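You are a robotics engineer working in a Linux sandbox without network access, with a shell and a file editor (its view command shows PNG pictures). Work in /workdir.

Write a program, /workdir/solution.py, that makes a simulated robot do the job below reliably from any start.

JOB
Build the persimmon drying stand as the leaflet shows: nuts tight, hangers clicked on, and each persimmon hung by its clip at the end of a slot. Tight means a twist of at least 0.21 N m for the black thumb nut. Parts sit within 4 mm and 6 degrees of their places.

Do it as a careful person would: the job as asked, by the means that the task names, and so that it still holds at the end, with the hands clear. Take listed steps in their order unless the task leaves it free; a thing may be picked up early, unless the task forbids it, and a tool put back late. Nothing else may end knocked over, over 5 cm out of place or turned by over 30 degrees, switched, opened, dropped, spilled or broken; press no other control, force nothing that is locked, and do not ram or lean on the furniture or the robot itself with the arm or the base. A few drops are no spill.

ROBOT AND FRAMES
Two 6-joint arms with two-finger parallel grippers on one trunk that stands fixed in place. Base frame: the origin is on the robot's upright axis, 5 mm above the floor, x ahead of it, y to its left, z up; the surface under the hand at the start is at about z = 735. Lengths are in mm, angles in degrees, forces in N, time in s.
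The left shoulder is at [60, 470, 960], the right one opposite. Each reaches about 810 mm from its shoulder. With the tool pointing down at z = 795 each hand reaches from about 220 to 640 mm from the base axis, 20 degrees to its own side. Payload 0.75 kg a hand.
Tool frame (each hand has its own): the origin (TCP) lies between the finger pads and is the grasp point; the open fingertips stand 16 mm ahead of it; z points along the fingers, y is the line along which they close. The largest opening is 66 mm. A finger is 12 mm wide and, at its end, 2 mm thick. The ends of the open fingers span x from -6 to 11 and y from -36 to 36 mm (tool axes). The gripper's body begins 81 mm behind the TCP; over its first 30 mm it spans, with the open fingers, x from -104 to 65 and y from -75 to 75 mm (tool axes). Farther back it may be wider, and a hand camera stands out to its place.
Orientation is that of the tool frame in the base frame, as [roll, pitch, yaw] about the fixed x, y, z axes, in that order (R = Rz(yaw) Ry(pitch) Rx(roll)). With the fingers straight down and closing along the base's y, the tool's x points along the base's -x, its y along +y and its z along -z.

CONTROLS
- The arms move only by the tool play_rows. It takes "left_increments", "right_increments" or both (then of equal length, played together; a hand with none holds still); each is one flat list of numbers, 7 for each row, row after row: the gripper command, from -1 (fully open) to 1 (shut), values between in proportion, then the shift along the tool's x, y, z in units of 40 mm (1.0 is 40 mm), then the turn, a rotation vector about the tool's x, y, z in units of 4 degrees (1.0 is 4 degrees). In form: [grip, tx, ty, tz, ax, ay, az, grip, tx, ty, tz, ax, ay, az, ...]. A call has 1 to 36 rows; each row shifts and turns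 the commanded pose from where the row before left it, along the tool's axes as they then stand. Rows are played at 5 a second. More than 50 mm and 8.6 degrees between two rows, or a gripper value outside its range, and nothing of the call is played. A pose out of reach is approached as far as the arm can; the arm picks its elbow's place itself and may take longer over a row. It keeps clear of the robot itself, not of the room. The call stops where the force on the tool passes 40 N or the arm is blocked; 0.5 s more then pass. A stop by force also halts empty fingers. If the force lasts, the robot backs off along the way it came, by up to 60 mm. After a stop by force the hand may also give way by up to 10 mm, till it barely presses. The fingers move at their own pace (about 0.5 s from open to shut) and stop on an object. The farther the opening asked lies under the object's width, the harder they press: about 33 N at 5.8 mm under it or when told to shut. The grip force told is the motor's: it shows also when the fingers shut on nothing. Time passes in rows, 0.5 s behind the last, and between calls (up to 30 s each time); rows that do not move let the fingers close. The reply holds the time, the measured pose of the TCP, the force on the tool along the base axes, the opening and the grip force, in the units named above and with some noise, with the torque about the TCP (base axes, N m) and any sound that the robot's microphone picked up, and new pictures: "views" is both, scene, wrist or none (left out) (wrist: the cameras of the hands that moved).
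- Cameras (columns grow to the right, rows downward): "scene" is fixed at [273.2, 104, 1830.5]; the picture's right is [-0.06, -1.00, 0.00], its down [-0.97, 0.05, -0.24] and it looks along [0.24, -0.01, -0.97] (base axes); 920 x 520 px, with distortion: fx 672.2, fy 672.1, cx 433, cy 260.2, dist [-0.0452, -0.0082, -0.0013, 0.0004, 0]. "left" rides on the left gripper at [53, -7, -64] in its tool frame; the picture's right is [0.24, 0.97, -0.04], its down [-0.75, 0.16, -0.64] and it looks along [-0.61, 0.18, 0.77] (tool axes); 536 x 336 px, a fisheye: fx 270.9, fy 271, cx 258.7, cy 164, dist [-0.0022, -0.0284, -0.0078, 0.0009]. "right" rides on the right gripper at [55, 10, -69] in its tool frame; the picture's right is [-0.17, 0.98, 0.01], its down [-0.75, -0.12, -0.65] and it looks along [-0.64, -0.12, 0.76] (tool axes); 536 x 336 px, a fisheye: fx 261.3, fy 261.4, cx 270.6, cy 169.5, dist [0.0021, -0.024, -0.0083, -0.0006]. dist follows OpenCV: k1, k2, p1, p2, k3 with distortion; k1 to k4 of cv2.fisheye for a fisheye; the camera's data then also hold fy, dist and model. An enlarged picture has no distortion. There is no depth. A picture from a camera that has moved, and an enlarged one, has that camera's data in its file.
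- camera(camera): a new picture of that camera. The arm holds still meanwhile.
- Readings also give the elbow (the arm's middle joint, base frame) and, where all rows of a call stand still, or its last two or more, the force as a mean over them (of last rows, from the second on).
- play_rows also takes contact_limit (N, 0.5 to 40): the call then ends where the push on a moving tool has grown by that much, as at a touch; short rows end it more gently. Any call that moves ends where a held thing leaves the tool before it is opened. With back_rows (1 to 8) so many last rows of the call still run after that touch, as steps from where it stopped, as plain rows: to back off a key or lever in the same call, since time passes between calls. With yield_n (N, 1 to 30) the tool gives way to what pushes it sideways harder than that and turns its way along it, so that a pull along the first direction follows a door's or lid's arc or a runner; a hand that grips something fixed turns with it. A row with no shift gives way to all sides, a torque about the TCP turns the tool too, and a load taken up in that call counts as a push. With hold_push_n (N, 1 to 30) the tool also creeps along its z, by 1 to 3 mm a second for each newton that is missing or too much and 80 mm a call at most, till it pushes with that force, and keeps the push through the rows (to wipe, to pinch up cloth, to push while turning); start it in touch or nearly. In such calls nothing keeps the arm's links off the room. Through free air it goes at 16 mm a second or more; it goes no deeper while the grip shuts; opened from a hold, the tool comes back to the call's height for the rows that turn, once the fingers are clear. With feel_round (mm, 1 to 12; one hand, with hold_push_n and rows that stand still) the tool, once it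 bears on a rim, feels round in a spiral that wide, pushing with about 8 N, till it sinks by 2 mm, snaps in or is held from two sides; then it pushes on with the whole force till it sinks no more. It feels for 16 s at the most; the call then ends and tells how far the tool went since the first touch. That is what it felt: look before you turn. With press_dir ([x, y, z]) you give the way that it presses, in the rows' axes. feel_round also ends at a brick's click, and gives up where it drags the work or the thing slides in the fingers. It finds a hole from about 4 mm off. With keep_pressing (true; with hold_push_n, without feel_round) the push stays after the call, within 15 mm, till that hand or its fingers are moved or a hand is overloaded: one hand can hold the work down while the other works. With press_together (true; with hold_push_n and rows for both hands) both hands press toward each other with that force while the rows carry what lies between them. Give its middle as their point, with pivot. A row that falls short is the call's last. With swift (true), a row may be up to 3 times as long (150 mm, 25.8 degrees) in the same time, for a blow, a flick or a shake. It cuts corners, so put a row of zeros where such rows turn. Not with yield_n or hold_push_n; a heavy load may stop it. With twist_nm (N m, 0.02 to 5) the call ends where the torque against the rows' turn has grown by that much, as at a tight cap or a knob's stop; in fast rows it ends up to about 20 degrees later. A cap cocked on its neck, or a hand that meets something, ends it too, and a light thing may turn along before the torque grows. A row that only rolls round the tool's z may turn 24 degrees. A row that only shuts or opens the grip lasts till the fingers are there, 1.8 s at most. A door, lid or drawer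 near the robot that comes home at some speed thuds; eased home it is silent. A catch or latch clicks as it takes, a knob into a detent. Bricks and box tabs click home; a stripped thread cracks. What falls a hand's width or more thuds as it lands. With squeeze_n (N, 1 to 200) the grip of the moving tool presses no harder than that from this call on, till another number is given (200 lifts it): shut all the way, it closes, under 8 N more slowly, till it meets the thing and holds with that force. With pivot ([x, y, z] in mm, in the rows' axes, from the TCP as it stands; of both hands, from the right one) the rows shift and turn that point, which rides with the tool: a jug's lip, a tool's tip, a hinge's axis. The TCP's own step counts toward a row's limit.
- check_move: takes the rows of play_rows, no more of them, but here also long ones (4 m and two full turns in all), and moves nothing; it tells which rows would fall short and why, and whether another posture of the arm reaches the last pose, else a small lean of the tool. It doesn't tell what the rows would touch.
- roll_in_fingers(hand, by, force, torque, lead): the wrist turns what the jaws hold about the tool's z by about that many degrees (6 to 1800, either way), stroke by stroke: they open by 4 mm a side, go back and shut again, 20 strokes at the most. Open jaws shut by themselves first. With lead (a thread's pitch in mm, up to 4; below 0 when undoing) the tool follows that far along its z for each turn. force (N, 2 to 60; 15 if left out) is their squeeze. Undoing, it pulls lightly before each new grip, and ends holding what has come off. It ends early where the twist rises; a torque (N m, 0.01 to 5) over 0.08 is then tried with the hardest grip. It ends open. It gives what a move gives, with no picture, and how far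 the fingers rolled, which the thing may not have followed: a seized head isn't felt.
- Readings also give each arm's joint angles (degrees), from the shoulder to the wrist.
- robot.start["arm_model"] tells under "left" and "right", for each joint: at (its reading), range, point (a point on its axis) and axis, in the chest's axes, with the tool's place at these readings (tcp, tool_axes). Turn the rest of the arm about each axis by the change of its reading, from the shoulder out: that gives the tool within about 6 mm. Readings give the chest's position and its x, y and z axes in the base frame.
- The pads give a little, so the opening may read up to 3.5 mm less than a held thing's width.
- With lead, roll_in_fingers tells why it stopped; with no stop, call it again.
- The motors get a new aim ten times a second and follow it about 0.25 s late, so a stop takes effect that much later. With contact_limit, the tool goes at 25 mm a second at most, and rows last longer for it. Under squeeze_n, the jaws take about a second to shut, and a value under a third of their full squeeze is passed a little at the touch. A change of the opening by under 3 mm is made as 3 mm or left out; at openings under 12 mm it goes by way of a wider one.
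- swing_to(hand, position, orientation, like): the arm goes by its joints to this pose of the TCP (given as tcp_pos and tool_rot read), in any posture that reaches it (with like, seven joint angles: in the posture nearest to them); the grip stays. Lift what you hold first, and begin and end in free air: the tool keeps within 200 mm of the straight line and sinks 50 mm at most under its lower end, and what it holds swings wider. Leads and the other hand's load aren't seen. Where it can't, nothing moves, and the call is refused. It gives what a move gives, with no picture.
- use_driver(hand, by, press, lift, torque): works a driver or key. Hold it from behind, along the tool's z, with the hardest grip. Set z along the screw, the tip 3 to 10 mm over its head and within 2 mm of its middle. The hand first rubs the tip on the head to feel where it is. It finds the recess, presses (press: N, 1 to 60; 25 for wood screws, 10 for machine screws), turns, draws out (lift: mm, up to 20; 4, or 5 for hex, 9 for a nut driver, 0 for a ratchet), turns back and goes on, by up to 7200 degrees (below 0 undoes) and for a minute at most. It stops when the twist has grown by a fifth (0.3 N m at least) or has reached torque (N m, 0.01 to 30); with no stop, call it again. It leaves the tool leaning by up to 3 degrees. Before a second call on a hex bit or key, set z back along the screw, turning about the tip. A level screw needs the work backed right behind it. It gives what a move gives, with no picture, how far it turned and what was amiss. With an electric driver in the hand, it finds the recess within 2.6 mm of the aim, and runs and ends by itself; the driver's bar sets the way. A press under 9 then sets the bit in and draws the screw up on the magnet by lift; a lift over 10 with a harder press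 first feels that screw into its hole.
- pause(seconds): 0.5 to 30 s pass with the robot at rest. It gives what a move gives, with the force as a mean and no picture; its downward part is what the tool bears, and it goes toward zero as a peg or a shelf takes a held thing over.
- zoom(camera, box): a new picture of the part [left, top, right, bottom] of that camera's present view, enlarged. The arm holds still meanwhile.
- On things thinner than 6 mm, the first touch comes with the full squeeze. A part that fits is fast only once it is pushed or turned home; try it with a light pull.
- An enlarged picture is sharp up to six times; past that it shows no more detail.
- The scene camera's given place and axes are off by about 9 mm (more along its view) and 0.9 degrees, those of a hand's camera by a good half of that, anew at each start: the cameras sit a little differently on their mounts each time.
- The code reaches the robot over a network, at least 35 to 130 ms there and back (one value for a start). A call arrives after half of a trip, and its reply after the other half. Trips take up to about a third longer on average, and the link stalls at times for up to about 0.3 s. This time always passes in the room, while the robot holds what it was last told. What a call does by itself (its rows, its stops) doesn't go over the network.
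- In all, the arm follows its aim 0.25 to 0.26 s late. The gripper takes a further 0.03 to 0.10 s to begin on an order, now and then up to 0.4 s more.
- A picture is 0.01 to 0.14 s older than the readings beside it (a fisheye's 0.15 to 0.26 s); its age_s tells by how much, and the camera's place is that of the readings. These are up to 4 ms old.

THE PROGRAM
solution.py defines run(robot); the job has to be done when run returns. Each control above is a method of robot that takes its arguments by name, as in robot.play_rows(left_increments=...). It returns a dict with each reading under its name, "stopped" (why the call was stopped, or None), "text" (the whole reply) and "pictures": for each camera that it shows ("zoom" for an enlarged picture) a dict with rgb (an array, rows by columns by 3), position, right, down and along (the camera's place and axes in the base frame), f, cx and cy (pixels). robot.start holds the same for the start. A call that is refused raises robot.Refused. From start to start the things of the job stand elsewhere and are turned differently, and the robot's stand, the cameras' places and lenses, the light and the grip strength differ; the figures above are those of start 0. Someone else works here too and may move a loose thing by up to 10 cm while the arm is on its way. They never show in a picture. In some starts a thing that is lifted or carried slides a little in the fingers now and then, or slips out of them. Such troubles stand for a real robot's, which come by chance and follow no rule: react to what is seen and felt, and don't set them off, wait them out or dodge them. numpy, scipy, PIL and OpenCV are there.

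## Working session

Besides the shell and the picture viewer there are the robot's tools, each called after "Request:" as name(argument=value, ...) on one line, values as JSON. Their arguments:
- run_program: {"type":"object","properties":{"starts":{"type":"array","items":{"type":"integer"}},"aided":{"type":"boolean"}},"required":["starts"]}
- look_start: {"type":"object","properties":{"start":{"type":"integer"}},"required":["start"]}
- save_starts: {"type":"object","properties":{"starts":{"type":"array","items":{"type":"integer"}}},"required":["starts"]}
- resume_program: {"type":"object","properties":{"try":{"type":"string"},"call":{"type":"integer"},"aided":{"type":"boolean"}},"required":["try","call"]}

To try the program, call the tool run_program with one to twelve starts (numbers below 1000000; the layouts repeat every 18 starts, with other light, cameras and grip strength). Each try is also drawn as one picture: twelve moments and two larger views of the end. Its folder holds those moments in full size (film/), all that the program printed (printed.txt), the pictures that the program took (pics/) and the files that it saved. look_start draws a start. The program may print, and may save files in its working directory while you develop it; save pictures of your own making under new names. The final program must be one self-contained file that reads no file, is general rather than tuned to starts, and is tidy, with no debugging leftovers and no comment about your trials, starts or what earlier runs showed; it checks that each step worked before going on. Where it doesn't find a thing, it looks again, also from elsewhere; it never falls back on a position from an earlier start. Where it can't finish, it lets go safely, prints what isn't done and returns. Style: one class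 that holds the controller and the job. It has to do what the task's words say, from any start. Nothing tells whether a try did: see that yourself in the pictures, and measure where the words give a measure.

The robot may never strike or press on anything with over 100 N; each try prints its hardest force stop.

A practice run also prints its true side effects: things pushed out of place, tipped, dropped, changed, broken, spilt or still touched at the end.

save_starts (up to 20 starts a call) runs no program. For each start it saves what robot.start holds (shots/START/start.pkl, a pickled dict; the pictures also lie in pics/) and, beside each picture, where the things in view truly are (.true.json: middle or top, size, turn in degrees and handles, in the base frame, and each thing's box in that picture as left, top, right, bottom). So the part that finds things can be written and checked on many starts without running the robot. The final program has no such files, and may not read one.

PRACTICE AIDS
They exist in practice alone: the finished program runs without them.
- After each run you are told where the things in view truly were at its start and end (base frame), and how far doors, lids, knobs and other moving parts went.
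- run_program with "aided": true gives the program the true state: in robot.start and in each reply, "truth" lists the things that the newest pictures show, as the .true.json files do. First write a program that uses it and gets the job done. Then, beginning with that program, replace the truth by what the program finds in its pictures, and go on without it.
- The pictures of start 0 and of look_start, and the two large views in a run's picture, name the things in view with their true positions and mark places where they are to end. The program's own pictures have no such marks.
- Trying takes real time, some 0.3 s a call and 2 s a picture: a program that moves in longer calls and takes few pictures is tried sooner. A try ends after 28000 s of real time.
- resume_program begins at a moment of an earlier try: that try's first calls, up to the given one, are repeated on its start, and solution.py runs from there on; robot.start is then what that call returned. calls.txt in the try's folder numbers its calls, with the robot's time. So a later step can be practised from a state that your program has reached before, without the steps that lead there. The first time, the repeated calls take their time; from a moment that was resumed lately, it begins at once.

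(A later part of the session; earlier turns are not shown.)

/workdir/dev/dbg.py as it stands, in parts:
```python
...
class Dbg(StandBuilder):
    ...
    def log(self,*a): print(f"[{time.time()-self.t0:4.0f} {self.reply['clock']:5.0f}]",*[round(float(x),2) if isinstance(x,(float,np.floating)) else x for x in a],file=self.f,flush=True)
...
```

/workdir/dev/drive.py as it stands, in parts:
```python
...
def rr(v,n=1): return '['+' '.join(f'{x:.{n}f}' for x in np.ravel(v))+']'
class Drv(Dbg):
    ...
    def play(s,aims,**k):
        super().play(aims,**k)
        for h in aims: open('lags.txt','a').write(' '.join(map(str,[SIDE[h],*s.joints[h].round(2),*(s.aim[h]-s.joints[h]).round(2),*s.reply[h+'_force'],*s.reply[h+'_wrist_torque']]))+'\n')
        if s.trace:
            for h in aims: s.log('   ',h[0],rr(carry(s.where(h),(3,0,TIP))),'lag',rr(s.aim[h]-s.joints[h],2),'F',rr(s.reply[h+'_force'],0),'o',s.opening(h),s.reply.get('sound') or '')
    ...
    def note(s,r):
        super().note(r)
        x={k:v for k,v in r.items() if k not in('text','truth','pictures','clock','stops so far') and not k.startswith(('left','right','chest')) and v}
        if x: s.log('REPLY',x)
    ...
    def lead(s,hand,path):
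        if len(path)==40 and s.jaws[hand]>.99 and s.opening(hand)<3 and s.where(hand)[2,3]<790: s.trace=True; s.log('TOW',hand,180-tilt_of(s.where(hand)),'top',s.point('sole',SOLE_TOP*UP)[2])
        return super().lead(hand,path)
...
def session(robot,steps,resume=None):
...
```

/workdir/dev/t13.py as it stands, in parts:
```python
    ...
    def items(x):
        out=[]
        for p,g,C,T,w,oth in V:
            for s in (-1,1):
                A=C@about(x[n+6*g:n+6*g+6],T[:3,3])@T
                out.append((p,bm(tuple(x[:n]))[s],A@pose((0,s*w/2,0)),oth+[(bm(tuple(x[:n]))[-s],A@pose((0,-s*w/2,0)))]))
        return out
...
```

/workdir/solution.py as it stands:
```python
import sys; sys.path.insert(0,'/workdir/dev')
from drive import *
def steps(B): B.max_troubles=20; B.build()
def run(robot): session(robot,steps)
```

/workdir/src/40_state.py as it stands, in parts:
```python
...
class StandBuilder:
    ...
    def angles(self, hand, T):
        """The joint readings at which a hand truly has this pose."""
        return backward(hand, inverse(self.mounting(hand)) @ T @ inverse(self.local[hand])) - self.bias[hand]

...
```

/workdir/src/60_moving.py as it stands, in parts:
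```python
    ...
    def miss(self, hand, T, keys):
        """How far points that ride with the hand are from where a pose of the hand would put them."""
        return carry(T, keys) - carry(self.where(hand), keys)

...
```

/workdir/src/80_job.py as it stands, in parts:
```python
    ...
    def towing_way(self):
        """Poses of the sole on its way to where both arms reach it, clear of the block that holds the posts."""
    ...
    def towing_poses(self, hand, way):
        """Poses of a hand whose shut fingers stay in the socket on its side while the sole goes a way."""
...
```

Request:
run_program(starts=[260,261,262,263,264,265,266,267], aided=true)

```text
start 260: the program ran to its end; ended at 1533 s after 1063 calls; force stops 0; side effects: none; picture: runs/057_start260/film.png
truly, at the start (base frame, mm): drying stand sole middle [613.0, 59.0, 757.0], turned -77.0 degrees; notched beam middle [465.0, 51.0, 755.0], turned -86.0 degrees; stand post middle [525.0, -193.0, 829.0], turned 90.0 degrees; stand post middle [591.0, -193.0, 829.0], turned 90.0 degrees; peeled persimmon middle [367.0, 201.0, 782.0], turned -89.0 degrees; peeled persimmon middle [469.0, 284.0, 782.0], turned -96.0 degrees; peeled persimmon middle [554.0, 311.0, 782.0], turned -102.0 degrees; peeled persimmon middle [409.0, 387.0, 782.0], turned -95.0 degrees; peeled persimmon middle [510.0, 372.0, 782.0], turned -70.0 degrees; peeled persimmon middle [653.0, 403.0, 782.0], turned -83.0 degrees; black thumb nut middle [406.0, -109.0, 752.0], turned -85.0 degrees; black thumb nut middle [376.0, -206.0, 752.0], turned -74.0 degrees; green fruit hanger middle [481.0, -364.0, 760.0], turned -36.0 degrees; green fruit hanger middle [583.0, -323.0, 760.0], turned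 -8.0 degrees; green fruit hanger middle [705.0, -310.0, 760.0], turned 36.0 degrees; post block middle [558.0, -193.0, 757.0], turned -90.0 degrees
truly, at the end (base frame, mm): drying stand sole middle [349.0, 1.0, 757.0], turned -90.0 degrees; notched beam middle [350.0, 1.0, 889.0], turned -90.0 degrees; stand post middle [349.0, -138.0, 829.0], turned 90.0 degrees; stand post middle [350.0, 140.0, 829.0], turned 179.0 degrees; peeled persimmon middle [400.0, -73.0, 873.0], turned -40.0 degrees; peeled persimmon middle [400.0, 1.0, 873.0], turned 173.0 degrees; peeled persimmon middle [400.0, 74.0, 873.0], turned -166.0 degrees; peeled persimmon middle [299.0, -72.0, 873.0], turned -95.0 degrees; peeled persimmon middle [300.0, 1.0, 873.0], turned -85.0 degrees; peeled persimmon middle [300.0, 75.0, 873.0], turned -99.0 degrees; black thumb nut middle [350.0, 140.0, 908.0], turned 29.0 degrees; black thumb nut middle [349.0, -138.0, 908.0], turned 136.0 degrees; green fruit hanger middle [349.0, -73.0, 897.0], turned -90.0 degrees; green fruit hanger middle [350.0, 1.0, 897.0], turned 89.0 degrees; green fruit hanger middle [350.0, 75.0, 897.0], turned 89.0 degrees

start 261: the program ran to its end; ended at 1718 s after 1084 calls; force stops 0; side effects: none; picture: runs/057_start261/film.png
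truly, at the start (base frame, mm): drying stand sole middle [596.0, 46.0, 753.0], turned -86.0 degrees; notched beam middle [450.0, 68.0, 751.0], turned -90.0 degrees; stand post middle [560.0, -197.0, 829.0], turned 77.0 degrees; stand post middle [627.0, -213.0, 829.0], turned 72.0 degrees; peeled persimmon middle [381.0, 161.0, 780.0], turned -55.0 degrees; peeled persimmon middle [482.0, 291.0, 780.0], turned -71.0 degrees; peeled persimmon middle [586.0, 301.0, 780.0], turned -79.0 degrees; peeled persimmon middle [347.0, 257.0, 780.0], turned -110.0 degrees; peeled persimmon middle [493.0, 415.0, 780.0], turned -47.0 degrees; peeled persimmon middle [619.0, 371.0, 780.0], turned -72.0 degrees; black thumb nut middle [376.0, -201.0, 748.0], turned -91.0 degrees; black thumb nut middle [451.0, -270.0, 748.0], turned -68.0 degrees; green fruit hanger middle [515.0, -338.0, 757.0], turned -7.0 degrees; green fruit hanger middle [573.0, -347.0, 757.0], turned -2.0 degrees; green fruit hanger middle [727.0, -312.0, 757.0], turned -10.0 degrees; post block middle [594.0, -205.0, 753.0], turned -103.0 degrees
truly, at the end (base frame, mm): drying stand sole middle [350.0, 24.0, 753.0], turned -88.0 degrees; notched beam middle [350.0, 24.0, 891.0], turned -89.0 degrees; stand post middle [354.0, -120.0, 829.0], turned 90.0 degrees; stand post middle [346.0, 169.0, 829.0], turned 90.0 degrees; peeled persimmon middle [299.0, -54.0, 874.0], turned -3.0 degrees; peeled persimmon middle [404.0, -51.0, 874.0], turned -176.0 degrees; peeled persimmon middle [401.0, 102.0, 874.0], turned -124.0 degrees; peeled persimmon middle [402.0, 26.0, 874.0], turned -104.0 degrees; peeled persimmon middle [297.0, 22.0, 874.0], turned -60.0 degrees; peeled persimmon middle [295.0, 100.0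, 874.0], turned -149.0 degrees; black thumb nut middle [354.0, -120.0, 912.0], turned -41.0 degrees; black thumb nut middle [346.0, 169.0, 912.0], turned -59.0 degrees; green fruit hanger middle [352.0, -53.0, 900.0], turned 91.0 degrees; green fruit hanger middle [350.0, 24.0, 900.0], turned 91.0 degrees; green fruit hanger middle [348.0, 101.0, 900.0], turned 91.0 degrees

start 262: the program ran to its end; ended at 2204 s after 1251 calls; force stops 0; side effects: none; picture: runs/057_start262/film.png
truly, at the start (base frame, mm): drying stand sole middle [566.0, 6.0, 748.0], turned -80.0 degrees; notched beam middle [409.0, 13.0, 746.0], turned -80.0 degrees; stand post middle [648.0, -217.0, 819.0], turned -88.0 degrees; stand post middle [713.0, -212.0, 819.0], turned 95.0 degrees; peeled persimmon middle [324.0, 104.0, 773.0], turned -95.0 degrees; peeled persimmon middle [417.0, 264.0, 773.0], turned -71.0 degrees; peeled persimmon middle [565.0, 269.0, 773.0], turned -70.0 degrees; peeled persimmon middle [416.0, 397.0, 773.0], turned -75.0 degrees; peeled persimmon middle [480.0, 333.0, 773.0], turned -72.0 degrees; peeled persimmon middle [573.0, 357.0, 773.0], turned -61.0 degrees; black thumb nut middle [344.0, -126.0, 743.0], turned -120.0 degrees; black thumb nut middle [431.0, -230.0, 743.0], turned -99.0 degrees; green fruit hanger middle [418.0, -352.0, 751.0], turned -13.0 degrees; green fruit hanger middle [572.0, -331.0, 751.0], turned -1.0 degrees; green fruit hanger middle [697.0, -377.0, 751.0], turned 28.0 degrees
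truly, at the end (base frame, mm): drying stand sole middle [350.0, 3.0, 748.0], turned -89.0 degrees; notched beam middle [349.0, 2.0, 878.0], turned -89.0 degrees; stand post middle [352.0, -134.0, 819.0], turned -179.0 degrees; stand post middle [347.0, 140.0, 819.0], turned 180.0 degrees; peeled persimmon middle [399.0, 3.0, 862.0], turned -2.0 degrees; peeled persimmon middle [401.0, -70.0, 862.0], turned -26.0 degrees; peeled persimmon middle [398.0, 76.0, 862.0], turned -113.0 degrees; peeled persimmon middle [300.0, 1.0, 862.0], turned -70.0 degrees; peeled persimmon middle [301.0, -71.0, 862.0], turned -71.0 degrees; peeled persimmon middle [298.0, 75.0, 862.0], turned 159.0 degrees; black thumb nut middle [347.0, 140.0, 898.0], turned -125.0 degrees; black thumb nut middle [352.0, -134.0, 898.0], turned 95.0 degrees; green fruit hanger middle [351.0, -71.0, 886.0], turned -89.0 degrees; green fruit hanger middle [349.0, 2.0, 886.0], turned 91.0 degrees; green fruit hanger middle [348.0, 75.0, 886.0], turned 91.0 degrees

start 263: the program ran to its end; ended at 1733 s after 1179 calls; force stops 0; side effects: none; picture: runs/057_start263/film.png
truly, at the start (base frame, mm): drying stand sole middle [586.0, -63.0, 757.0], turned -99.0 degrees; notched beam middle [432.0, -67.0, 755.0], turned -109.0 degrees; stand post middle [514.0, -300.0, 833.0], turned 75.0 degrees; stand post middle [580.0, -318.0, 833.0], turned -19.0 degrees; peeled persimmon middle [468.0, 180.0, 784.0], turned -81.0 degrees; peeled persimmon middle [546.0, 175.0, 784.0], turned -113.0 degrees; peeled persimmon middle [645.0, 155.0, 784.0], turned -115.0 degrees; peeled persimmon middle [469.0, 266.0, 784.0], turned -80.0 degrees; peeled persimmon middle [569.0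, 269.0, 784.0], turned -95.0 degrees; peeled persimmon middle [693.0, 280.0, 784.0], turned -84.0 degrees; black thumb nut middle [321.0, -179.0, 751.0], turned -103.0 degrees; black thumb nut middle [370.0, -271.0, 751.0], turned -93.0 degrees; green fruit hanger middle [401.0, -475.0, 761.0], turned 9.0 degrees; green fruit hanger middle [510.0, -457.0, 761.0], turned 11.0 degrees; green fruit hanger middle [597.0, -479.0, 761.0], turned 8.0 degrees; post block middle [547.0, -309.0, 757.0], turned -105.0 degrees
truly, at the end (base frame, mm): drying stand sole middle [349.0, -8.0, 757.0], turned -90.0 degrees; notched beam middle [349.0, -8.0, 896.0], turned -90.0 degrees; stand post middle [348.0, -154.0, 833.0], turned 89.0 degrees; stand post middle [350.0, 138.0, 833.0], turned -1.0 degrees; peeled persimmon middle [402.0, -8.0, 879.0], turned 39.0 degrees; peeled persimmon middle [296.0, -86.0, 879.0], turned 114.0 degrees; peeled persimmon middle [296.0, 70.0, 879.0], turned 159.0 degrees; peeled persimmon middle [402.0, -86.0, 879.0], turned 157.0 degrees; peeled persimmon middle [402.0, 69.0, 879.0], turned -141.0 degrees; peeled persimmon middle [296.0, -8.0, 879.0], turned -101.0 degrees; black thumb nut middle [350.0, 138.0, 917.0], turned 36.0 degrees; black thumb nut middle [348.0, -154.0, 917.0], turned 38.0 degrees; green fruit hanger middle [349.0, -86.0, 904.0], turned -90.0 degrees; green fruit hanger middle [349.0, -8.0, 904.0], turned 90.0 degrees; green fruit hanger middle [349.0, 70.0, 904.0], turned 90.0 degrees

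start 264: the program ran to its end; ended at 1482 s after 1066 calls; force stops 0; side effects: none; picture: runs/057_start264/film.png
truly, at the start (base frame, mm): drying stand sole middle [610.0, 43.0, 753.0], turned -88.0 degrees; notched beam middle [486.0, 31.0, 751.0], turned -92.0 degrees; stand post middle [548.0, -174.0, 820.0], turned 71.0 degrees; stand post middle [606.0, -192.0, 820.0], turned 165.0 degrees; peeled persimmon middle [353.0, 296.0, 777.0], turned -80.0 degrees; peeled persimmon middle [442.0, 317.0, 777.0], turned -109.0 degrees; peeled persimmon middle [572.0, 313.0, 777.0], turned -61.0 degrees; peeled persimmon middle [360.0, 406.0, 777.0], turned -80.0 degrees; peeled persimmon middle [647.0, 309.0, 777.0], turned -95.0 degrees; peeled persimmon middle [543.0, 399.0, 777.0], turned -88.0 degrees; black thumb nut middle [490.0, -166.0, 749.0], turned -68.0 degrees; black thumb nut middle [447.0, -188.0, 749.0], turned -60.0 degrees; green fruit hanger middle [351.0, -211.0, 757.0], turned 17.0 degrees; green fruit hanger middle [538.0, -344.0, 757.0], turned -5.0 degrees; green fruit hanger middle [606.0, -343.0, 757.0], turned 12.0 degrees; post block middle [577.0, -183.0, 753.0], turned -107.0 degrees
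truly, at the end (base frame, mm): drying stand sole middle [359.0, 27.0, 753.0], turned -89.0 degrees; notched beam middle [359.0, 27.0, 876.0], turned 91.0 degrees; stand post middle [361.0, -101.0, 820.0], turned 90.0 degrees; stand post middle [358.0, 155.0, 820.0], turned 180.0 degrees; peeled persimmon middle [407.0, -41.0, 861.0], turned -37.0 degrees; peeled persimmon middle [406.0, 28.0, 861.0], turned 160.0 degrees; peeled persimmon middle [405.0, 95.0, 861.0], turned -117.0 degrees; peeled persimmon middle [314.0, -42.0, 861.0], turned 156.0 degrees; peeled persimmon middle [313.0, 26.0, 861.0], turned -113.0 degrees; peeled persimmon middle [312.0, 94.0, 861.0], turned -152.0 degrees; black thumb nut middle [358.0, 155.0, 894.0], turned -26.0 degrees; black thumb nut middle [361.0, -101.0, 894.0], turned -26.0 degrees; green fruit hanger middle [360.0, -41.0, 883.0], turned 91.0 degrees; green fruit hanger middle [359.0, 27.0, 883.0], turned 91.0 degrees; green fruit hanger middle [358.0, 95.0, 883.0], turned 91.0 degrees

start 265: the program ran to its end; ended at 1556 s after 1070 calls; force stops 0; side effects: none; picture: runs/057_start265/film.png
truly, at the start (base frame, mm): drying stand sole middle [578.0, 43.0, 761.0], turned -76.0 degrees; notched beam middle [415.0, 16.0, 759.0], turned -86.0 degrees; stand post middle [539.0, -197.0, 833.0], turned 89.0 degrees; stand post middle [605.0, -197.0, 833.0], turned 89.0 degrees; peeled persimmon middle [349.0, 239.0, 787.0], turned -87.0 degrees; peeled persimmon middle [516.0, 293.0, 787.0], turned -92.0 degrees; peeled persimmon middle [662.0, 245.0, 787.0], turned -85.0 degrees; peeled persimmon middle [348.0, 315.0, 787.0], turned -124.0 degrees; peeled persimmon middle [478.0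, 387.0, 787.0], turned -74.0 degrees; peeled persimmon middle [608.0, 373.0, 787.0], turned -53.0 degrees; black thumb nut middle [362.0, -185.0, 756.0], turned -119.0 degrees; black thumb nut middle [468.0, -199.0, 756.0], turned -93.0 degrees; green fruit hanger middle [348.0, -375.0, 764.0], turned -33.0 degrees; green fruit hanger middle [679.0, -362.0, 764.0], turned 17.0 degrees; green fruit hanger middle [478.0, -377.0, 764.0], turned -4.0 degrees; post block middle [572.0, -197.0, 761.0], turned -91.0 degrees
truly, at the end (base frame, mm): drying stand sole middle [346.0, 22.0, 761.0], turned -88.0 degrees; notched beam middle [345.0, 22.0, 893.0], turned -88.0 degrees; stand post middle [350.0, -117.0, 833.0], turned 91.0 degrees; stand post middle [342.0, 160.0, 833.0], turned 91.0 degrees; peeled persimmon middle [295.0, 21.0, 877.0], turned -95.0 degrees; peeled persimmon middle [398.0, -50.0, 877.0], turned 176.0 degrees; peeled persimmon middle [297.0, -54.0, 877.0], turned -109.0 degrees; peeled persimmon middle [396.0, 24.0, 877.0], turned -76.0 degrees; peeled persimmon middle [394.0, 98.0, 877.0], turned -163.0 degrees; peeled persimmon middle [293.0, 95.0, 877.0], turned -75.0 degrees; black thumb nut middle [350.0, -117.0, 913.0], turned 36.0 degrees; black thumb nut middle [342.0, 160.0, 913.0], turned 6.0 degrees; green fruit hanger middle [347.0, -52.0, 901.0], turned -89.0 degrees; green fruit hanger middle [343.0, 96.0, 901.0], turned 91.0 degrees; green fruit hanger middle [345.0, 22.0, 901.0], turned -89.0 degrees

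start 266: the program ran to its end; ended at 1740 s after 1096 calls; force stops 1, the hardest at 63 N; side effects: none; picture: runs/057_start266/film.png
truly, at the start (base frame, mm): drying stand sole middle [529.0, 162.0, 757.0], turned -80.0 degrees; notched beam middle [401.0, 111.0, 755.0], turned -76.0 degrees; stand post middle [546.0, -66.0, 830.0], turned 101.0 degrees; stand post middle [611.0, -53.0, 830.0], turned 101.0 degrees; peeled persimmon middle [336.0, 349.0, 783.0], turned -76.0 degrees; peeled persimmon middle [421.0, 371.0, 783.0], turned -81.0 degrees; peeled persimmon middle [559.0, 394.0, 783.0], turned -83.0 degrees; peeled persimmon middle [250.0, 386.0, 783.0], turned -77.0 degrees; peeled persimmon middle [391.0, 460.0, 783.0], turned -85.0 degrees; peeled persimmon middle [637.0, 482.0, 783.0], turned -84.0 degrees; black thumb nut middle [455.0, -111.0, 752.0], turned -28.0 degrees; black thumb nut middle [352.0, -115.0, 752.0], turned -59.0 degrees; green fruit hanger middle [452.0, -284.0, 760.0], turned -26.0 degrees; green fruit hanger middle [572.0, -228.0, 760.0], turned 20.0 degrees; green fruit hanger middle [643.0, -247.0, 760.0], turned 29.0 degrees; post block middle [579.0, -59.0, 757.0], turned -79.0 degrees
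truly, at the end (base frame, mm): drying stand sole middle [353.0, -4.0, 757.0], turned -89.0 degrees; notched beam middle [353.0, -4.0, 890.0], turned -89.0 degrees; stand post middle [354.0, -144.0, 830.0], turned 90.0 degrees; stand post middle [351.0, 136.0, 830.0], turned 180.0 degrees; peeled persimmon middle [302.0, -4.0, 874.0], turned -17.0 degrees; peeled persimmon middle [404.0, -78.0, 874.0], turned 145.0 degrees; peeled persimmon middle [403.0, 72.0, 874.0], turned -159.0 degrees; peeled persimmon middle [403.0, -4.0, 874.0], turned 148.0 degrees; peeled persimmon middle [303.0, -78.0, 874.0], turned 151.0 degrees; peeled persimmon middle [301.0, 70.0, 874.0], turned -122.0 degrees; black thumb nut middle [351.0, 136.0, 910.0], turned -115.0 degrees; black thumb nut middle [354.0, -144.0, 910.0], turned -158.0 degrees; green fruit hanger middle [353.0, -78.0, 898.0], turned -90.0 degrees; green fruit hanger middle [353.0, -4.0, 898.0], turned 91.0 degrees; green fruit hanger middle [352.0, 71.0, 898.0], turned 90.0 degrees

start 267: the program ran to its end; ended at 1800 s after 1223 calls; force stops 1, the hardest at 40 N; side effects: none; picture: runs/057_start267/film.png
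truly, at the start (base frame, mm): drying stand sole middle [591.0, 102.0, 746.0], turned -95.0 degrees; notched beam middle [446.0, 111.0, 744.0], turned -84.0 degrees; stand post middle [543.0, -181.0, 811.0], turned 87.0 degrees; stand post middle [602.0, -184.0, 811.0], turned 87.0 degrees; peeled persimmon middle [319.0, 213.0, 769.0], turned -79.0 degrees; peeled persimmon middle [528.0, 311.0, 769.0], turned -97.0 degrees; peeled persimmon middle [599.0, 300.0, 769.0], turned -102.0 degrees; peeled persimmon middle [306.0, 367.0, 769.0], turned -103.0 degrees; peeled persimmon middle [508.0, 388.0, 769.0], turned -89.0 degrees; peeled persimmon middle [612.0, 443.0, 769.0], turned -104.0 degrees; black thumb nut middle [373.0, -106.0, 741.0], turned -58.0 degrees; black thumb nut middle [433.0, -122.0, 741.0], turned -66.0 degrees; green fruit hanger middle [475.0, -366.0, 749.0], turned -14.0 degrees; green fruit hanger middle [584.0, -354.0, 749.0], turned 32.0 degrees; green fruit hanger middle [737.0, -210.0, 749.0], turned 19.0 degrees
truly, at the end (base frame, mm): drying stand sole middle [341.0, -2.0, 746.0], turned -90.0 degrees; notched beam middle [341.0, -2.0, 865.0], turned -90.0 degrees; stand post middle [340.0, -127.0, 811.0], turned 89.0 degrees; stand post middle [342.0, 122.0, 811.0], turned 179.0 degrees; peeled persimmon middle [386.0, -68.0, 850.0], turned -37.0 degrees; peeled persimmon middle [386.0, -2.0, 850.0], turned -172.0 degrees; peeled persimmon middle [295.0, -68.0, 850.0], turned -164.0 degrees; peeled persimmon middle [387.0, 65.0, 850.0], turned 152.0 degrees; peeled persimmon middle [296.0, -1.0, 850.0], turned -91.0 degrees; peeled persimmon middle [296.0, 65.0, 850.0], turned -134.0 degrees; black thumb nut middle [340.0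, -127.0, 883.0], turned 10.0 degrees; black thumb nut middle [342.0, 122.0, 883.0], turned -162.0 degrees; green fruit hanger middle [341.0, -68.0, 872.0], turned -90.0 degrees; green fruit hanger middle [341.0, -2.0, 872.0], turned 89.0 degrees; green fruit hanger middle [342.0, 65.0, 872.0], turned 89.0 degrees
```

```bash
cd /workdir && tools/tr 057; cat src/*.py > solution_candidate1.py; cp -r src src_bak5
```

```text
== 057_start260 l9 r39 
178 lay_out the persimmon 6 is not where it was
199 FOUND persimmon 6 [388.6 262.5 742.6] 0.01 [0.6 -0.5 -0.4 0.0 0.0]
1533 CPU 224 MB 349
== 057_start261 l10 r29 
1414 hang_persimmon (left hand): the held thing left the tool
1433 FOUND persimmon 6 [352.6 409.8 738.2] 0.03 [0.6 1.8 -1.0 0.0 0.0]
1718 CPU 261 MB 338
== 057_start262 l7 r16 
791 start_nut the nut 1 is askew in the fingers
800 LOAD nut 1 True [-0.2 -0.2 2.5] tilt 0.29 [-3.0 -0.9 0.9 9.6 0.3]
827 start_nut the nut 1 has not stayed where it was put
853 FOUND nut 1 [525.6 479.8 734.8] 0.0 [-1.4 -4.2 -0.1 0.5 0.0]
863 start_nut the nut 1 is not where it was
891 FOUND nut 1 [525.5 479.7 734.9] 0.0 [-1.5 -4.3 -0.0 0.8 0.0]
1640 hang_persimmon (left hand): the held thing left the tool
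1791 FOUND persimmon 5 [415.3 140.4 801.2] 115.0 [-17.6 64.8 -77.1 0.0 115.0]
1826 hang_persimmon the persimmon 5 is not where it was
1970 FOUND persimmon 5 [299.6 76.2 780.3] 68.0 [27.0 -3.8 21.7 0.0 68.0]
2016 hang_persimmon the persimmon 5 is not where it was
2039 FOUND persimmon 5 [233.5 81.2 735.2] 0.01 [-3.5 -1.8 0.8 0.0 0.0]
2204 CPU 561 MB 445
== 057_start263 l25 r5 
548 set_post the fingers did not close on the post 2
573 FOUND post 2 [584.2 -312.4 770.2] 0.01 [4.2 5.6 -1.4 0.3 0.0]
1733 CPU 240 MB 338
== 057_start264 l14 r38 
1482 CPU 199 MB 344
== 057_start265 l3 r26 
1556 CPU 215 MB 324
== 057_start266 l6 r46 l6 r34 l6 r6 
415 lay_out (left hand): the force on the tool passed its limit at 63 N (the readings are from after the stop)
447 FOUND sole [354.7 80.5 741.5] 0.07 [-3.3 -0.4 -2.1 0.3 0.1]
1740 CPU 291 MB 325
== 057_start267 l10 r34 l6 r5 
335 lay_out (left hand): the force on the tool passed its limit at 40 N (the readings are from after the stop)
366 FOUND sole [424.8 34.3 734.0] 0.03 [3.8 2.3 -0.0 0.7 0.0]
458 lay_out the nut 1 is not where it was
491 FOUND nut 1 [331.3 -305.3 733.9] 0.01 [5.3 1.7 0.3 2.2 0.0]
943 start_nut the nut 1 was not seen to catch the thread, and has been turned back
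955 LOAD nut 1 True [0.6 0.3 -0.3] tilt 0.83 [3.5 1.3 -0.0 -13.4 -0.2]
1800 CPU 266 MB 340
```

```bash
cd /workdir && W=150 tools/win 057_start266 400 416 | cut -c1-130; W=150 tools/win 057_start267 322 336 | cut -c1-130; tail -n 3 runs/057_start266/calls.txt | cut -c1-200
```

```text
|400 TOW left 5.67 top 768.37
|400 TOW right 34.02 top 768.37
|401     l [473.5 297.8 756.3] lag [-0.66 0.40 -0.01 -0.30 1.08 -0.11] F [7 -0 9] o 0.0 
|401     r [532.5 24.9 762.3] lag [1.63 1.89 0.83 1.12 0.53 0.36] F [13 6 17] o 0.0 
|403     l [450.8 298.9 757.6] lag [-0.80 -1.48 0.51 -0.10 0.22 -0.54] F [12 -3 1] o 0.0 
|403     r [500.2 24.6 765.7] lag [1.32 -0.38 0.10 1.14 1.04 -0.30] F [15 11 5] o 0.0 
|404     l [432.9 297.0 758.8] lag [-0.85 -1.32 0.63 -0.12 0.04 -0.38] F [12 -2 3] o 0.0 
|404     r [475.8 21.4 767.1] lag [1.44 0.01 1.13 0.98 0.51 -0.24] F [13 5 10] o 0.0 
|405     l [416.5 293.7 758.9] lag [-0.72 -1.08 0.43 -0.56 0.32 -0.02] F [11 -1 4] o 0.0 
|405     r [454.2 16.1 766.8] lag [1.47 0.64 1.03 1.52 1.11 -0.51] F [14 7 12] o 0.0 
|406     l [402.2 288.7 758.9] lag [-0.70 -1.04 0.46 -0.78 0.27 0.01] F [10 -0 3] o 0.0 
|406     r [433.4 9.4 766.0] lag [1.45 0.90 0.48 1.45 1.51 -0.65] F [14 8 13] o 0.0 
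|408     l [389.4 281.5 758.1] lag [-0.75 -1.13 0.43 -0.60 0.31 -0.23] F [9 -1 4] o 0.0 
|408     r [414.3 2.0 764.5] lag [1.39 0.79 0.62 0.86 1.21 -0.37] F [13 9 14] o 0.0 
|409     l [378.5 274.5 758.1] lag [-0.99 -1.18 0.31 -0.52 0.03 -0.35] F [10 -0 4] o 0.0 
|409     r [398.0 -7.1 762.1] lag [1.11 0.59 0.67 0.90 1.19 -0.37] F [12 8 10] o 0.0 
|410     l [371.1 264.9 760.2] lag [-1.16 -0.87 0.10 -0.57 0.02 -0.29] F [8 2 8] o 0.0 
|410     r [383.4 -17.5 760.6] lag [0.89 0.44 0.75 0.30 0.99 -0.47] F [12 11 10] o 0.0 
|411     l [364.6 252.7 762.7] lag [-1.07 -0.39 -0.10 -0.72 0.06 -0.11] F [5 2 8] o 0.0 
|411     r [371.0 -28.0 760.0] lag [-0.00 0.46 0.58 0.41 1.30 -0.64] F [11 13 10] o 0.0 
|413     l [361.4 240.8 762.4] lag [-1.22 1.12 -0.23 -1.20 -0.48 0.20] F [-2 13 20] o 0.0 
|413     r [361.7 -40.5 759.6] lag [-0.31 0.35 0.67 -0.15 1.32 -0.21] F [8 15 10] o 0.0 
|414     l [358.0 228.0 760.3] lag [-1.64 1.05 -0.34 -0.92 -0.35 -0.33] F [-4 14 21] o 0.0 
|414     r [354.4 -55.0 759.4] lag [-0.61 -0.05 1.39 -0.50 -0.03 -0.06] F [8 15 12] o 0.0 
|415 TROUBLE lay_out the arm was stopped: stopped in row 3 (left hand): the force on the tool passed its limit at 63 N (the readin
|323 TOW left 9.72 top 757.63
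|323 TOW right 33.8 top 757.63
|324     l [599.8 226.2 747.4] lag [-0.84 -2.20 -0.42 -0.72 0.75 0.21] F [14 -3 -2] o 0.0 
|324     r [589.2 -15.8 751.7] lag [0.85 1.44 1.01 0.56 0.86 -0.17] F [-2 -6 14] o 0.0 
|325     l [582.4 217.1 751.9] lag [-1.20 -1.87 0.08 -0.65 0.60 0.53] F [18 -3 -0] o 0.0 
|325     r [572.3 -24.1 750.6] lag [0.98 1.57 0.88 0.19 1.61 0.10] F [1 -3 18] o 0.0 
|326     l [562.6 209.1 753.6] lag [-1.16 -1.23 0.21 -0.73 0.67 0.46] F [18 -3 4] o 0.0 
|326     r [549.1 -33.7 751.8] lag [0.76 -0.27 0.51 0.32 1.28 -0.20] F [16 12 7] o 0.0 
|327     l [544.2 202.7 753.6] lag [-1.38 -0.85 0.80 -0.70 0.59 0.18] F [16 -2 6] o 0.0 
|327     r [530.6 -41.5 752.5] lag [0.69 -0.16 1.35 0.41 0.74 0.00] F [13 10 8] o 0.0 
|328     l [523.1 196.0 752.2] lag [-1.35 -0.55 1.14 -0.89 0.23 0.40] F [14 -1 6] o 0.0 
|328     r [511.7 -50.8 752.6] lag [0.74 0.45 1.22 0.37 0.85 0.06] F [10 7 14] o 0.0 
|330     l [502.2 189.3 751.5] lag [-1.40 -0.33 1.20 -0.89 -0.04 0.15] F [11 1 10] o 0.0 
|330     r [494.0 -59.3 753.0] lag [0.81 0.49 1.33 0.32 0.82 -0.00] F [11 6 13] o 0.0 
|331     l [483.9 183.3 749.4] lag [-1.53 -0.46 1.01 -1.21 -0.17 0.34] F [12 0 12] o 0.0 
|331     r [475.6 -68.1 753.0] lag [0.83 0.78 0.70 0.37 1.36 0.18] F [13 8 12] o 0.0 
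|332     l [463.9 175.6 747.6] lag [-1.61 -0.78 1.23 -0.96 -0.41 -0.11] F [15 -3 7] o 0.0 
|332     r [456.4 -77.0 752.3] lag [0.71 0.46 1.17 0.69 0.65 -0.25] F [12 8 7] o 0.0 
|334     l [441.2 166.8 746.9] lag [-1.31 -0.44 0.39 -0.95 0.14 0.20] F [12 -2 11] o 0.0 
|334     r [436.0 -86.5 751.0] lag [0.76 0.67 0.40 0.37 0.98 -0.05] F [11 6 12] o 0.0 
|335 TROUBLE lay_out the arm was stopped: stopped in row 3 (left hand): the force on the tool passed its limit at 40 N (the readin
1094 1734.7 s zoom
1095 1734.8 s zoom
1096 1739.7 s play_rows
```

```bash
cd /workdir && sed -n 60,135p src/20_shapes.py; sed -n 75,177p src/10_geo.py
```

```text
    'post': [box(26, 26, 0, POST_TOP, PALE), lathe([(-TENON, 11.6), (1.8 - TENON, 14.1), (0, 14.1)], 4, PALE),
             lathe([(POST_TOP, 3.7), (STUD_TOP - 3, 3.9), (STUD_TOP, 1.8)], 16, STEEL)],
    'beam': [box(310, 28, 0, NOTCH_FLOOR, PALE)]
    + [box(b - a, 28, NOTCH_FLOOR, BEAM_TOP, PALE, (a + b) / 2) for a, b in zip(LANDS[::2], LANDS[1::2])]
    + [lathe([(BEAM_TOP - 1, 4.6), (BEAM_TOP + 0.001, 4.6)], 16, HOLE, s * SPAN) for s in (-1, 1)],
    'nut': [lathe([(4, 15.05), (16, 15.05)], 10, BLACK), lathe([(15, 4.4), (16.001, 4.4)], 16, HOLE),
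            lathe([(0, 9), (4, 9)], 16, STEEL)],
    'hanger': [box(2 * SLOT_END, 28, PLATE_LOW, PLATE_TOP, GREEN), box(26.2, 16.2, PLATE_TOP, 32.2, GREEN)]
    + [solid([(s * x, y, z) for x, z in LEG for y in (-14, 14)], GREEN) for s in (-1, 1)]
    + [solid([(s * x, t * y, z) for x, y, top in PRONG for z in (PLATE_LOW, top)], GREEN)
       for s, t in product((-1, 1), repeat=2)],
    'persimmon': [lathe([(0, 11.6), (6.3, 22.8), (17.6, 27.3), (31, 27.5), (43.8, 23.1), (49.5, 10)], 28, ORANGE),
                  lathe([(45, 21), (48, 21), (51, 4)], 8, HIDDEN),
                  lathe([(50, STEM), (HEAD_LOW, STEM)], 12, WHITE),
                  lathe([(HEAD_LOW, 7.42), (HEAD_TOP - 1, 7.42), (HEAD_TOP + 0.3, 6.2)], 20, WHITE)],
}

TIP = 16.0
# Cross-sections of a finger in the tool's frame: z, and the ranges of x and of y outward from half the opening.
SECTIONS = [(TIP, (-1.5, 8.5), (-0.1, 1.5)), (-18, (-14.3, 15), (3.4, 16.7)), (-33, (-21, 35), (5, 25)),
            (-46, (-21, 35), (6, 26)), (-85, (-18, 22), (8, 28))]
FINGERS = {s: [solid([(x, s * y, z) for z, xs, ys in sections for x in xs for y in ys], material)
               for sections, material in ((SECTIONS[:2], FINGER), (SECTIONS[1:], HIDDEN))] for s in (-1, 1)}
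PALM = [box(64, 150, -115, -81, HIDDEN), box(70, 80, -215, -115, HIDDEN), box(76, 54, -155, -79, HIDDEN, -72)]
BRACKET = [box(38, 52, -100, -60, HIDDEN, 50)]
PLINTH = ([box(376, 1400, 600, 841, HIDDEN)], np.eye(4))
BACKDROP = ([box(400, 1400, 600, 1050, HIDDEN, 980)], np.eye(4))  # where the leaflet stands
LIMB = [box(1, 1, 0, 1, HIDDEN)]
FINGER_SKIN = {s: skin(finger, 6) for s, finger in FINGERS.items()}
PALM_SKIN = skin(PALM + BRACKET, 14)
BACK_OFF = pose(-50 * UP)
PALM_WAKE = skin([solid([*s['corners'], *carry(BACK_OFF, s['corners'])], HIDDEN) for s in PALM + BRACKET], 14)
HAND_CORNERS = np.concatenate([s['corners'] for s in PALM + BRACKET + FINGERS[1]])
SKINS = {kind: skin(solids, 8) for kind, solids in SHAPES.items()}


def hull_of(opening):
    """Points all over a hand."""
    return np.concatenate([PALM_SKIN, *(points + s * opening / 2 * Y for s, points in FINGER_SKIN.items())])


def distance(bodies, points, far=60.0):
    """How near the points come to (solids, placement) pairs; below zero if one is inside."""
    least = far
    for solids, T in bodies:
        inner, scale = carry(np.linalg.inv(T), points), np.linalg.norm(T[:3, 0])
        for s in solids:
            near = inner[((inner - s['middle'])**2).sum(1) < (s['radius'] + max(least, 0))**2]
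            if len(near):
                least = min(least, scale * (near @ s['planes'][:, :3].T + s['planes'][:, 3]).max(1).min())
    return least


def cast(bodies, rays):
    """First hit of each ray from the origin on (solids, placement) pairs: range, normal and material."""
    reach, normal, material = np.full(len(rays), 1e6), np.zeros((len(rays), 3)), np.zeros(len(rays), int)
    for solids, T in bodies:
        back = np.linalg.inv(T)
        eye, ways = back[:3, 3], rays @ back[:3, :3].T
        square = (ways * ways).sum(1)
        for s in solids:
            to = s['middle'] - eye
            near = np.flatnonzero(to @ to - (ways @ to)**2 / square < s['radius']**2)
            if not len(near):
                continue
            slope = ways[near] @ s['planes'][:, :3].T
            slope[np.abs(slope) < 1e-9] = 1e-9
            t = -(s['planes'][:, :3] @ eye + s['planes'][:, 3]) / slope
            enter = np.where(slope < 0, t, -1e9)
            face, first = enter.argmax(1), enter.max(1)
            hit = (first < np.where(slope > 0, t, 1e9).min(1)) & (first > 0) & (first < reach[near])
            reach[near[hit]], material[near[hit]] = first[hit], s['material']
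            normal[near[hit]] = unit(s['planes'][face[hit], :3] @ T[:3, :3].T)
    return reach, normal, material



def gap(A, B):
    """Distance and angle between two poses."""
    cosine = ((A[:3, :3] * B[:3, :3]).sum() - 1) / 2
    return np.linalg.norm(A[:3, 3] - B[:3, 3]), np.degrees(np.arccos(np.clip(cosine, -1, 1)))


def blend(A, B, t):
    return pose(A[:3, 3] + t * (B[:3, 3] - A[:3, 3]), A[:3, :3] @ turn(t * turn_of(A[:3, :3].T @ B[:3, :3])))


def tool_axes(heading, lean=0.0, bank=0.0):
    """Fingers down and closing across the heading, their tips leaning out along it and banked to its left."""
    return turn(heading * UP) @ turn(bank * X) @ turn((180 - lean) * Y)


def ramp(value, low, high):
    return np.minimum(np.maximum((value - low) / (high - low), 0), 1)


# ----------------------------------------------------------------------------------------------------- arms

SIDE = {'left': 1, 'right': -1}
OTHER = {'left': 'right', 'right': 'left'}
SHOULDER = {hand: np.array([60.0, 470.0 * side, 960.0]) for hand, side in SIDE.items()}
LINKS = np.array([[0, 0, 0], [59.7, 0, 300], [300, 0, 0], [0, 0, 0], [199.8, 0, 0], [0, 0, 0]])
AXES = np.array([UP, Y, Y, X, Y, X])
ZERO = np.array([0, 0, 90.0, 0, 0, 0])
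FLANGE = turn(90 * Y)
LIMITS = np.array([[-150, -60, 24, -95, 7, -168], [150, 68.7, 150, 95, 120, 168]])
STOPS = np.array([[-170, -100, 8, -170, 5, -174], [170, 69.4, 170, 170, 125, 174]])
# How far the command runs ahead of a joint that turns backward or forward against its friction.
SLACK = np.array([[-0.12, -2.7, -0.7, -0.1, -0.2, -0.1], [0.12, -0.25, -0.1, 0.1, 0.2, 0.1]])
STIR = np.array([0.03, 0.15, 0.08, 0.1, 0.1, 0.15])  # the least turn that is worth asking of each joint
REVERSAL = np.array([0.8, 0.9, 0.7, 0.8, 0.8, 0.8])  # the share of the slack that a small step back takes up
STIFFNESS = np.array([2.9, 4.6, 4.0, 1.5, 2.0, 0.5])  # N m per degree


def chain(hand, q):
    """Tool pose, and each joint's point and axis, at these joint angles."""
    R, p, points, axes = np.eye(3), SHOULDER[hand], [], []
    for angle, axis, link in zip(q - ZERO, AXES, LINKS):
        points.append(p)
        axes.append(R @ axis)
        R = R @ turn(axis * angle)
        p = p + R @ link
    return pose(p, R @ FLANGE), np.array(points), np.array(axes)


def forward(hand, q):
    return chain(hand, q)[0]


def backward(hand, T):
    """Joint angles for tool poses, elbow up and wrist bent down; the arm is stretched toward a pose out of reach."""
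    w = T[..., :3, 3] - LINKS[4, 0] * T[..., :3, 2] - SHOULDER[hand]
    upper, fore, d = np.linalg.norm(LINKS[1]), LINKS[2, 0], np.linalg.norm(w, axis=-1)
    crook = np.arctan2(LINKS[1, 0], LINKS[1, 2])
    q1 = np.arctan2(w[..., 1], w[..., 0])
    q2 = np.arccos(w[..., 2] / d) - np.arccos(np.minimum((upper**2 + d * d - fore**2) / (2 * upper * d), 1)) - crook
    q3 = np.arccos(np.clip((d * d - upper**2 - fore**2) / (2 * upper * fore), -1, 1)) + crook
    along = np.stack([np.cos(q1) * np.sin(q2 + q3), np.sin(q1) * np.sin(q2 + q3), np.cos(q2 + q3)], -1)
    across = np.stack([-np.sin(q1), np.cos(q1), 0 * q1], -1)
    W = np.stack([along, across, np.cross(along, across)], -2) @ T[..., :3, :3] @ FLANGE.T
    return np.degrees(np.stack([q1, q2, q3, np.arctan2(W[..., 1, 0], -W[..., 2, 0]),
                                np.arccos(np.clip(W[..., 0, 0], -1, 1)), np.arctan2(W[..., 0, 1], W[..., 0, 2])], -1))


def levelled(hand, q, up):
    """A posture near by, with the wrist in the same place, in which this direction of the tool points up."""
    T = forward(hand, q)
    axis = np.cross(up, T[2, :3])
    R = turn(np.degrees(np.arctan2(np.linalg.norm(axis), up @ T[2, :3])) * unit(axis))
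    return np.clip(backward(hand, T @ pose(LINKS[4, 0] * (R[:, 2] - UP), R)), *STOPS)


def strain(q):
    """How awkward postures are; endless beyond the joints' limits."""
    room = np.minimum(q - LIMITS[0], LIMITS[1] - q)
    return np.where(room > 0, np.exp(-np.abs(room) / [10, 6, 18, 15, 17, 8]), np.inf).sum(-1)


def jacobian(hand, q, point):
    """Shift of a point that rides with the tool, and the tool's turn, for a degree of each joint."""
    _, points, axes = chain(hand, q)
    return np.vstack([RAD * np.cross(axes, point - points).T, axes.T])


def burden(hand, q):
    """The shoulder's sag and friction grow with the arm's reach."""
    return np.array([1, np.linalg.norm((carry(forward(hand, q), -100 * UP) - SHOULDER[hand])[:2]) / 500, 1, 1, 1, 1])


def give(hand, q, force):
    """How far the command has to lie beyond the joints for the tool to press with a force."""
    return jacobian(hand, q, forward(hand, q)[:3, 3])[:3].T @ force / (1000 * RAD * STIFFNESS)


def read_pose(reply, hand):
    rotation = Rotation.from_euler('xyz', reply[hand + '_tool_rot'], degrees=True)
    return pose(reply[hand + '_tcp_pos'], rotation.as_matrix())
```

```bash
cd /workdir && grep -o "CK trouble[0-9]* [0-9]*" runs/057_start266/log.txt runs/057_start267/log.txt; awk '$2>396 && $2<417' runs/057_start266/calls.txt | tr '\n' ';'; echo; grep -n "" runs/057_start266/lags.txt | awk 'NR>=85 && NR<=125' | cut -c1-150
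```

```text
runs/057_start266/log.txt:CK trouble186 186
runs/057_start267/log.txt:CK trouble163 163
runs/057_start267/log.txt:CK trouble221 221
runs/057_start267/log.txt:CK trouble575 575
171 396.5 s play_rows;172 397.3 s play_rows;173 398.1 s play_rows;174 400.5 s play_rows;175 401.4 s play_rows;176 402.7 s play_rows;177 403.9 s play_rows;178 405.1 s play_rows;179 406.3 s play_rows;180 407.5 s play_rows;181 408.7 s play_rows;182 409.9 s play_rows;183 411.2 s play_rows;184 412.7 s play_rows;185 414.1 s play_rows;186 415.2 s play_rows;187 416.0 s swing_to;
85:-1 52.59 67.74 42.13 -44.04 40.4 4.67 -0.33 0.19 -0.89 0.1 0.34 -0.12 -12.6 -14.6 7.3 0.1 -0.07 0.09
86:1 -20.81 43.01 81.02 -0.22 61.77 -2.79 -0.62 0.4 0.59 -0.5 0.69 0.23 12.9 -1.7 10.8 0.17 -0.38 0.05
87:-1 52.72 67.44 42.82 -44.91 40.36 4.85 1.01 2.19 0.54 2.07 0.73 -0.31 17.6 13.9 15.7 -0.24 0.16 -0.17
88:1 -21.97 39.16 88.3 -0.67 58.62 -2.2 -0.63 -1.58 0.55 -0.09 0.21 -0.37 12.7 -3.2 0.8 0.02 0.22 -0.02
89:-1 53.97 61.49 51.51 -38.64 40.53 0.99 1.29 0.1 -0.15 1.59 0.85 -0.26 12.9 9.8 7.1 0.15 -0.14 0.15
90:1 -22.0 39.16 88.38 -0.63 58.44 -1.96 0.04 -0.0 -0.08 -0.04 0.18 -0.24 -4.5 2.5 4.8 -0.06 -0.15 0.01
91:-1 54.02 61.47 51.63 -38.9 40.4 0.97 -0.05 0.03 -0.12 0.26 0.13 0.02 0.7 3.4 5.7 -0.2 0.04 -0.06
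92:1 -22.04 31.62 86.47 -0.56 67.69 -1.91 -0.17 -2.2 -0.99 0.03 0.45 -0.24 -0.9 0.0 -4.2 -0.15 -0.2 0.01
93:-1 54.07 54.61 51.06 -33.81 46.35 -5.65 0.11 -3.18 -0.91 -0.24 0.3 0.21 0.3 -0.2 -5.9 0.1 -0.09 0.14
94:1 -22.04 31.61 86.47 -0.56 67.71 -1.91 -0.17 -2.19 -0.98 0.03 0.44 -0.24 0.0 0.2 -5.6 -0.17 -0.22 0.01
95:1 -22.12 33.2 83.12 -0.46 69.57 -2.05 -0.28 -0.54 -0.51 0.02 0.02 -0.55 -9.5 4.6 0.2 -0.11 -0.17 0.03
96:-1 54.08 54.62 51.01 -33.8 46.38 -5.67 0.11 -3.19 -0.86 -0.26 0.27 0.23 0.0 0.0 -5.3 0.17 -0.12 0.13
97:-1 50.59 47.14 66.17 -19.34 36.81 61.6 -0.24 -2.89 -0.2 0.12 -0.15 0.11 10.7 12.5 -3.6 -0.25 0.08 -0.06
98:1 -22.08 37.65 87.73 -0.48 60.11 -2.03 -0.3 -0.2 -0.11 0.14 -0.03 -0.56 2.5 -1.9 2.9 0.07 0.22 0.0
99:1 -22.15 37.9 87.8 -0.49 59.79 -2.1 -0.32 -0.2 -0.14 0.1 0.06 -0.8 4.2 -0.8 2.3 0.11 0.22 -0.01
100:1 -22.13 39.16 88.38 -0.49 57.85 -2.06 -0.27 -0.02 -0.09 0.11 -0.0 -0.54 2.9 -0.3 8.7 0.09 0.25 0.04
101:-1 49.34 59.33 52.54 -17.68 38.07 59.02 -0.12 0.01 -1.41 0.05 0.67 -0.11 -10.4 -11.6 3.6 0.09 -0.15 0.02
102:-1 49.33 59.84 51.77 -17.94 38.35 59.02 -0.12 -0.3 -0.98 -0.01 -0.22 -0.08 -10.8 -12.2 3.3 -0.07 0.13 -0.03
103:-1 49.35 59.91 51.61 -17.83 38.83 59.19 0.12 -0.36 -1.11 0.24 -0.07 -0.31 -8.9 -10.7 1.8 0.15 -0.14 0.13
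104:-1 49.4 59.88 51.47 -17.58 38.86 58.83 0.1 -0.34 -1.26 0.06 -0.09 -0.16 -9.7 -12.5 1.1 0.12 -0.1 0.03
105:-1 49.41 59.88 51.12 -17.58 38.74 58.78 -0.17 -0.34 -1.03 -0.01 -0.04 -0.08 -5.1 -5.6 1.7 -0.18 0.14 -0.07
106:-1 49.42 59.85 51.23 -17.58 38.85 58.74 -0.22 -0.29 -0.3 -0.03 -0.11 -0.01 3.1 3.0 2.1 -0.02 0.04 -0.02
107:-1 49.12 62.97 46.93 -17.08 39.95 58.05 -0.17 0.14 -1.07 0.14 -0.05 -0.15 -10.9 -14.7 4.7 0.15 -0.11 0.08
108:1 -22.24 39.37 88.37 -0.44 58.06 -2.49 -0.66 0.4 -0.01 -0.3 1.08 -0.11 6.9 -0.1 8.9 -0.1 -0.28 0.09
109:-1 49.12 62.83 47.25 -17.26 39.68 57.55 1.63 1.89 0.83 1.12 0.53 0.36 13.3 5.9 16.6 -0.15 0.33 0.06
110:1 -23.18 36.3 94.19 -0.69 55.69 -2.08 -0.8 -1.48 0.51 -0.1 0.22 -0.54 12.4 -2.8 0.8 0.06 0.26 0.03
111:-1 50.69 59.67 50.96 -13.62 43.83 55.15 1.32 -0.38 0.1 1.14 1.04 -0.3 14.8 10.7 5.3 0.12 -0.18 0.0
112:1 -24.39 33.91 98.62 -0.73 53.55 -2.24 -0.85 -1.32 0.63 -0.12 0.04 -0.38 11.7 -2.2 3.3 0.05 0.13 -0.05
113:-1 51.78 57.34 54.07 -11.32 46.68 53.46 1.44 0.01 1.13 0.98 0.51 -0.24 13.4 5.4 9.6 0.21 -0.22 0.07
114:1 -25.96 31.92 102.51 -0.37 51.37 -2.62 -0.72 -1.08 0.43 -0.56 0.32 -0.02 11.0 -1.4 4.4 0.09 0.14 -0.04
115:-1 52.76 55.16 57.57 -10.03 48.42 52.29 1.47 0.64 1.03 1.52 1.11 -0.51 14.1 7.3 12.1 0.27 -0.29 0.03
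116:1 -27.62 30.49 105.34 -0.24 49.86 -2.66 -0.7 -1.04 0.46 -0.78 0.27 0.01 9.5 -0.2 2.9 0.1 0.17 -0.03
117:-1 53.56 53.22 60.77 -8.44 50.26 51.15 1.45 0.9 0.48 1.45 1.51 -0.65 14.4 8.2 12.6 0.15 -0.14 -0.05
118:1 -29.37 29.55 107.42 -0.49 48.62 -2.43 -0.75 -1.13 0.43 -0.6 0.31 -0.23 8.8 -0.8 4.5 0.13 0.11 -0.07
119:-1 54.14 51.89 62.98 -6.54 52.79 49.73 1.39 0.79 0.62 0.86 1.21 -0.37 13.3 9.0 13.5 0.2 -0.13 -0.04
120:1 -31.06 28.85 108.81 -0.64 48.03 -2.32 -0.99 -1.18 0.31 -0.52 0.03 -0.35 9.8 -0.5 3.7 0.1 0.13 -0.04
121:-1 54.63 50.83 65.06 -5.46 55.04 48.71 1.11 0.59 0.67 0.9 1.19 -0.37 12.4 8.2 9.5 0.32 -0.06 0.0
122:1 -32.92 28.15 109.54 -0.62 47.49 -2.39 -1.16 -0.87 0.1 -0.57 0.02 -0.29 8.0 2.3 8.1 0.16 0.06 0.02
123:-1 54.75 49.83 66.95 -3.89 57.47 47.87 0.89 0.44 0.75 0.3 0.99 -0.47 12.5 10.9 10.5 0.26 -0.1 -0.01
124:1 -35.09 27.69 109.68 -0.45 47.21 -2.58 -1.07 -0.39 -0.1 -0.72 0.06 -0.11 4.6 2.2 8.0 0.07 0.05 0.0
125:-1 54.94 48.78 68.95 -3.16 59.37 47.17 -0.0 0.46 0.58 0.41 1.3 -0.64 10.7 12.7 10.0 0.25 -0.14 -0.07
```

```bash
cd /workdir && cat > dev/wrap_tow.py <<'E'
import sys; sys.path.insert(0,'/workdir/dev')
from drive import *
R='057_start266'
def steps(B):
    L=np.loadtxt(f'/workdir/runs/{R}/lags.txt')
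    B.note(B.robot.start)
    for h,s in SIDE.items():
        M=L[L[:,0]==s]; i=np.abs(M[:,1:7]-B.joints[h]).sum(1).argmin(); B.aim[h]=M[i,1:7]+M[i,7:13]
    way=B.towing_way(); poses={h:B.towing_poses(h,way) for h in SIDE}
    k=int(np.argmin([np.linalg.norm(B.miss('left',T,PAD)) for T in poses['left']])); B.log('k',k,[rr(B.miss(h,poses[h][k],PAD)) for h in SIDE])
    B.trace=True
    paths = {hand: B.lead(hand, B.angles(hand, poses[hand][k:]))[1:] for hand in SIDE}
    off={h:B.aim[h]-paths[h][0] for h in SIDE}
    for i in range(1,len(paths['left'])):
        for t in (.33,.66,1):
            B.play({h:[paths[h][i-1]*(1-t)+t*paths[h][i]+off[h]] for h in SIDE})
        B.robot.camera(camera='left')
def run(robot): session(robot,steps,(R,'trouble186'))
E
cp dev/wrap_tow.py solution.py
```

```text
(no output)
```

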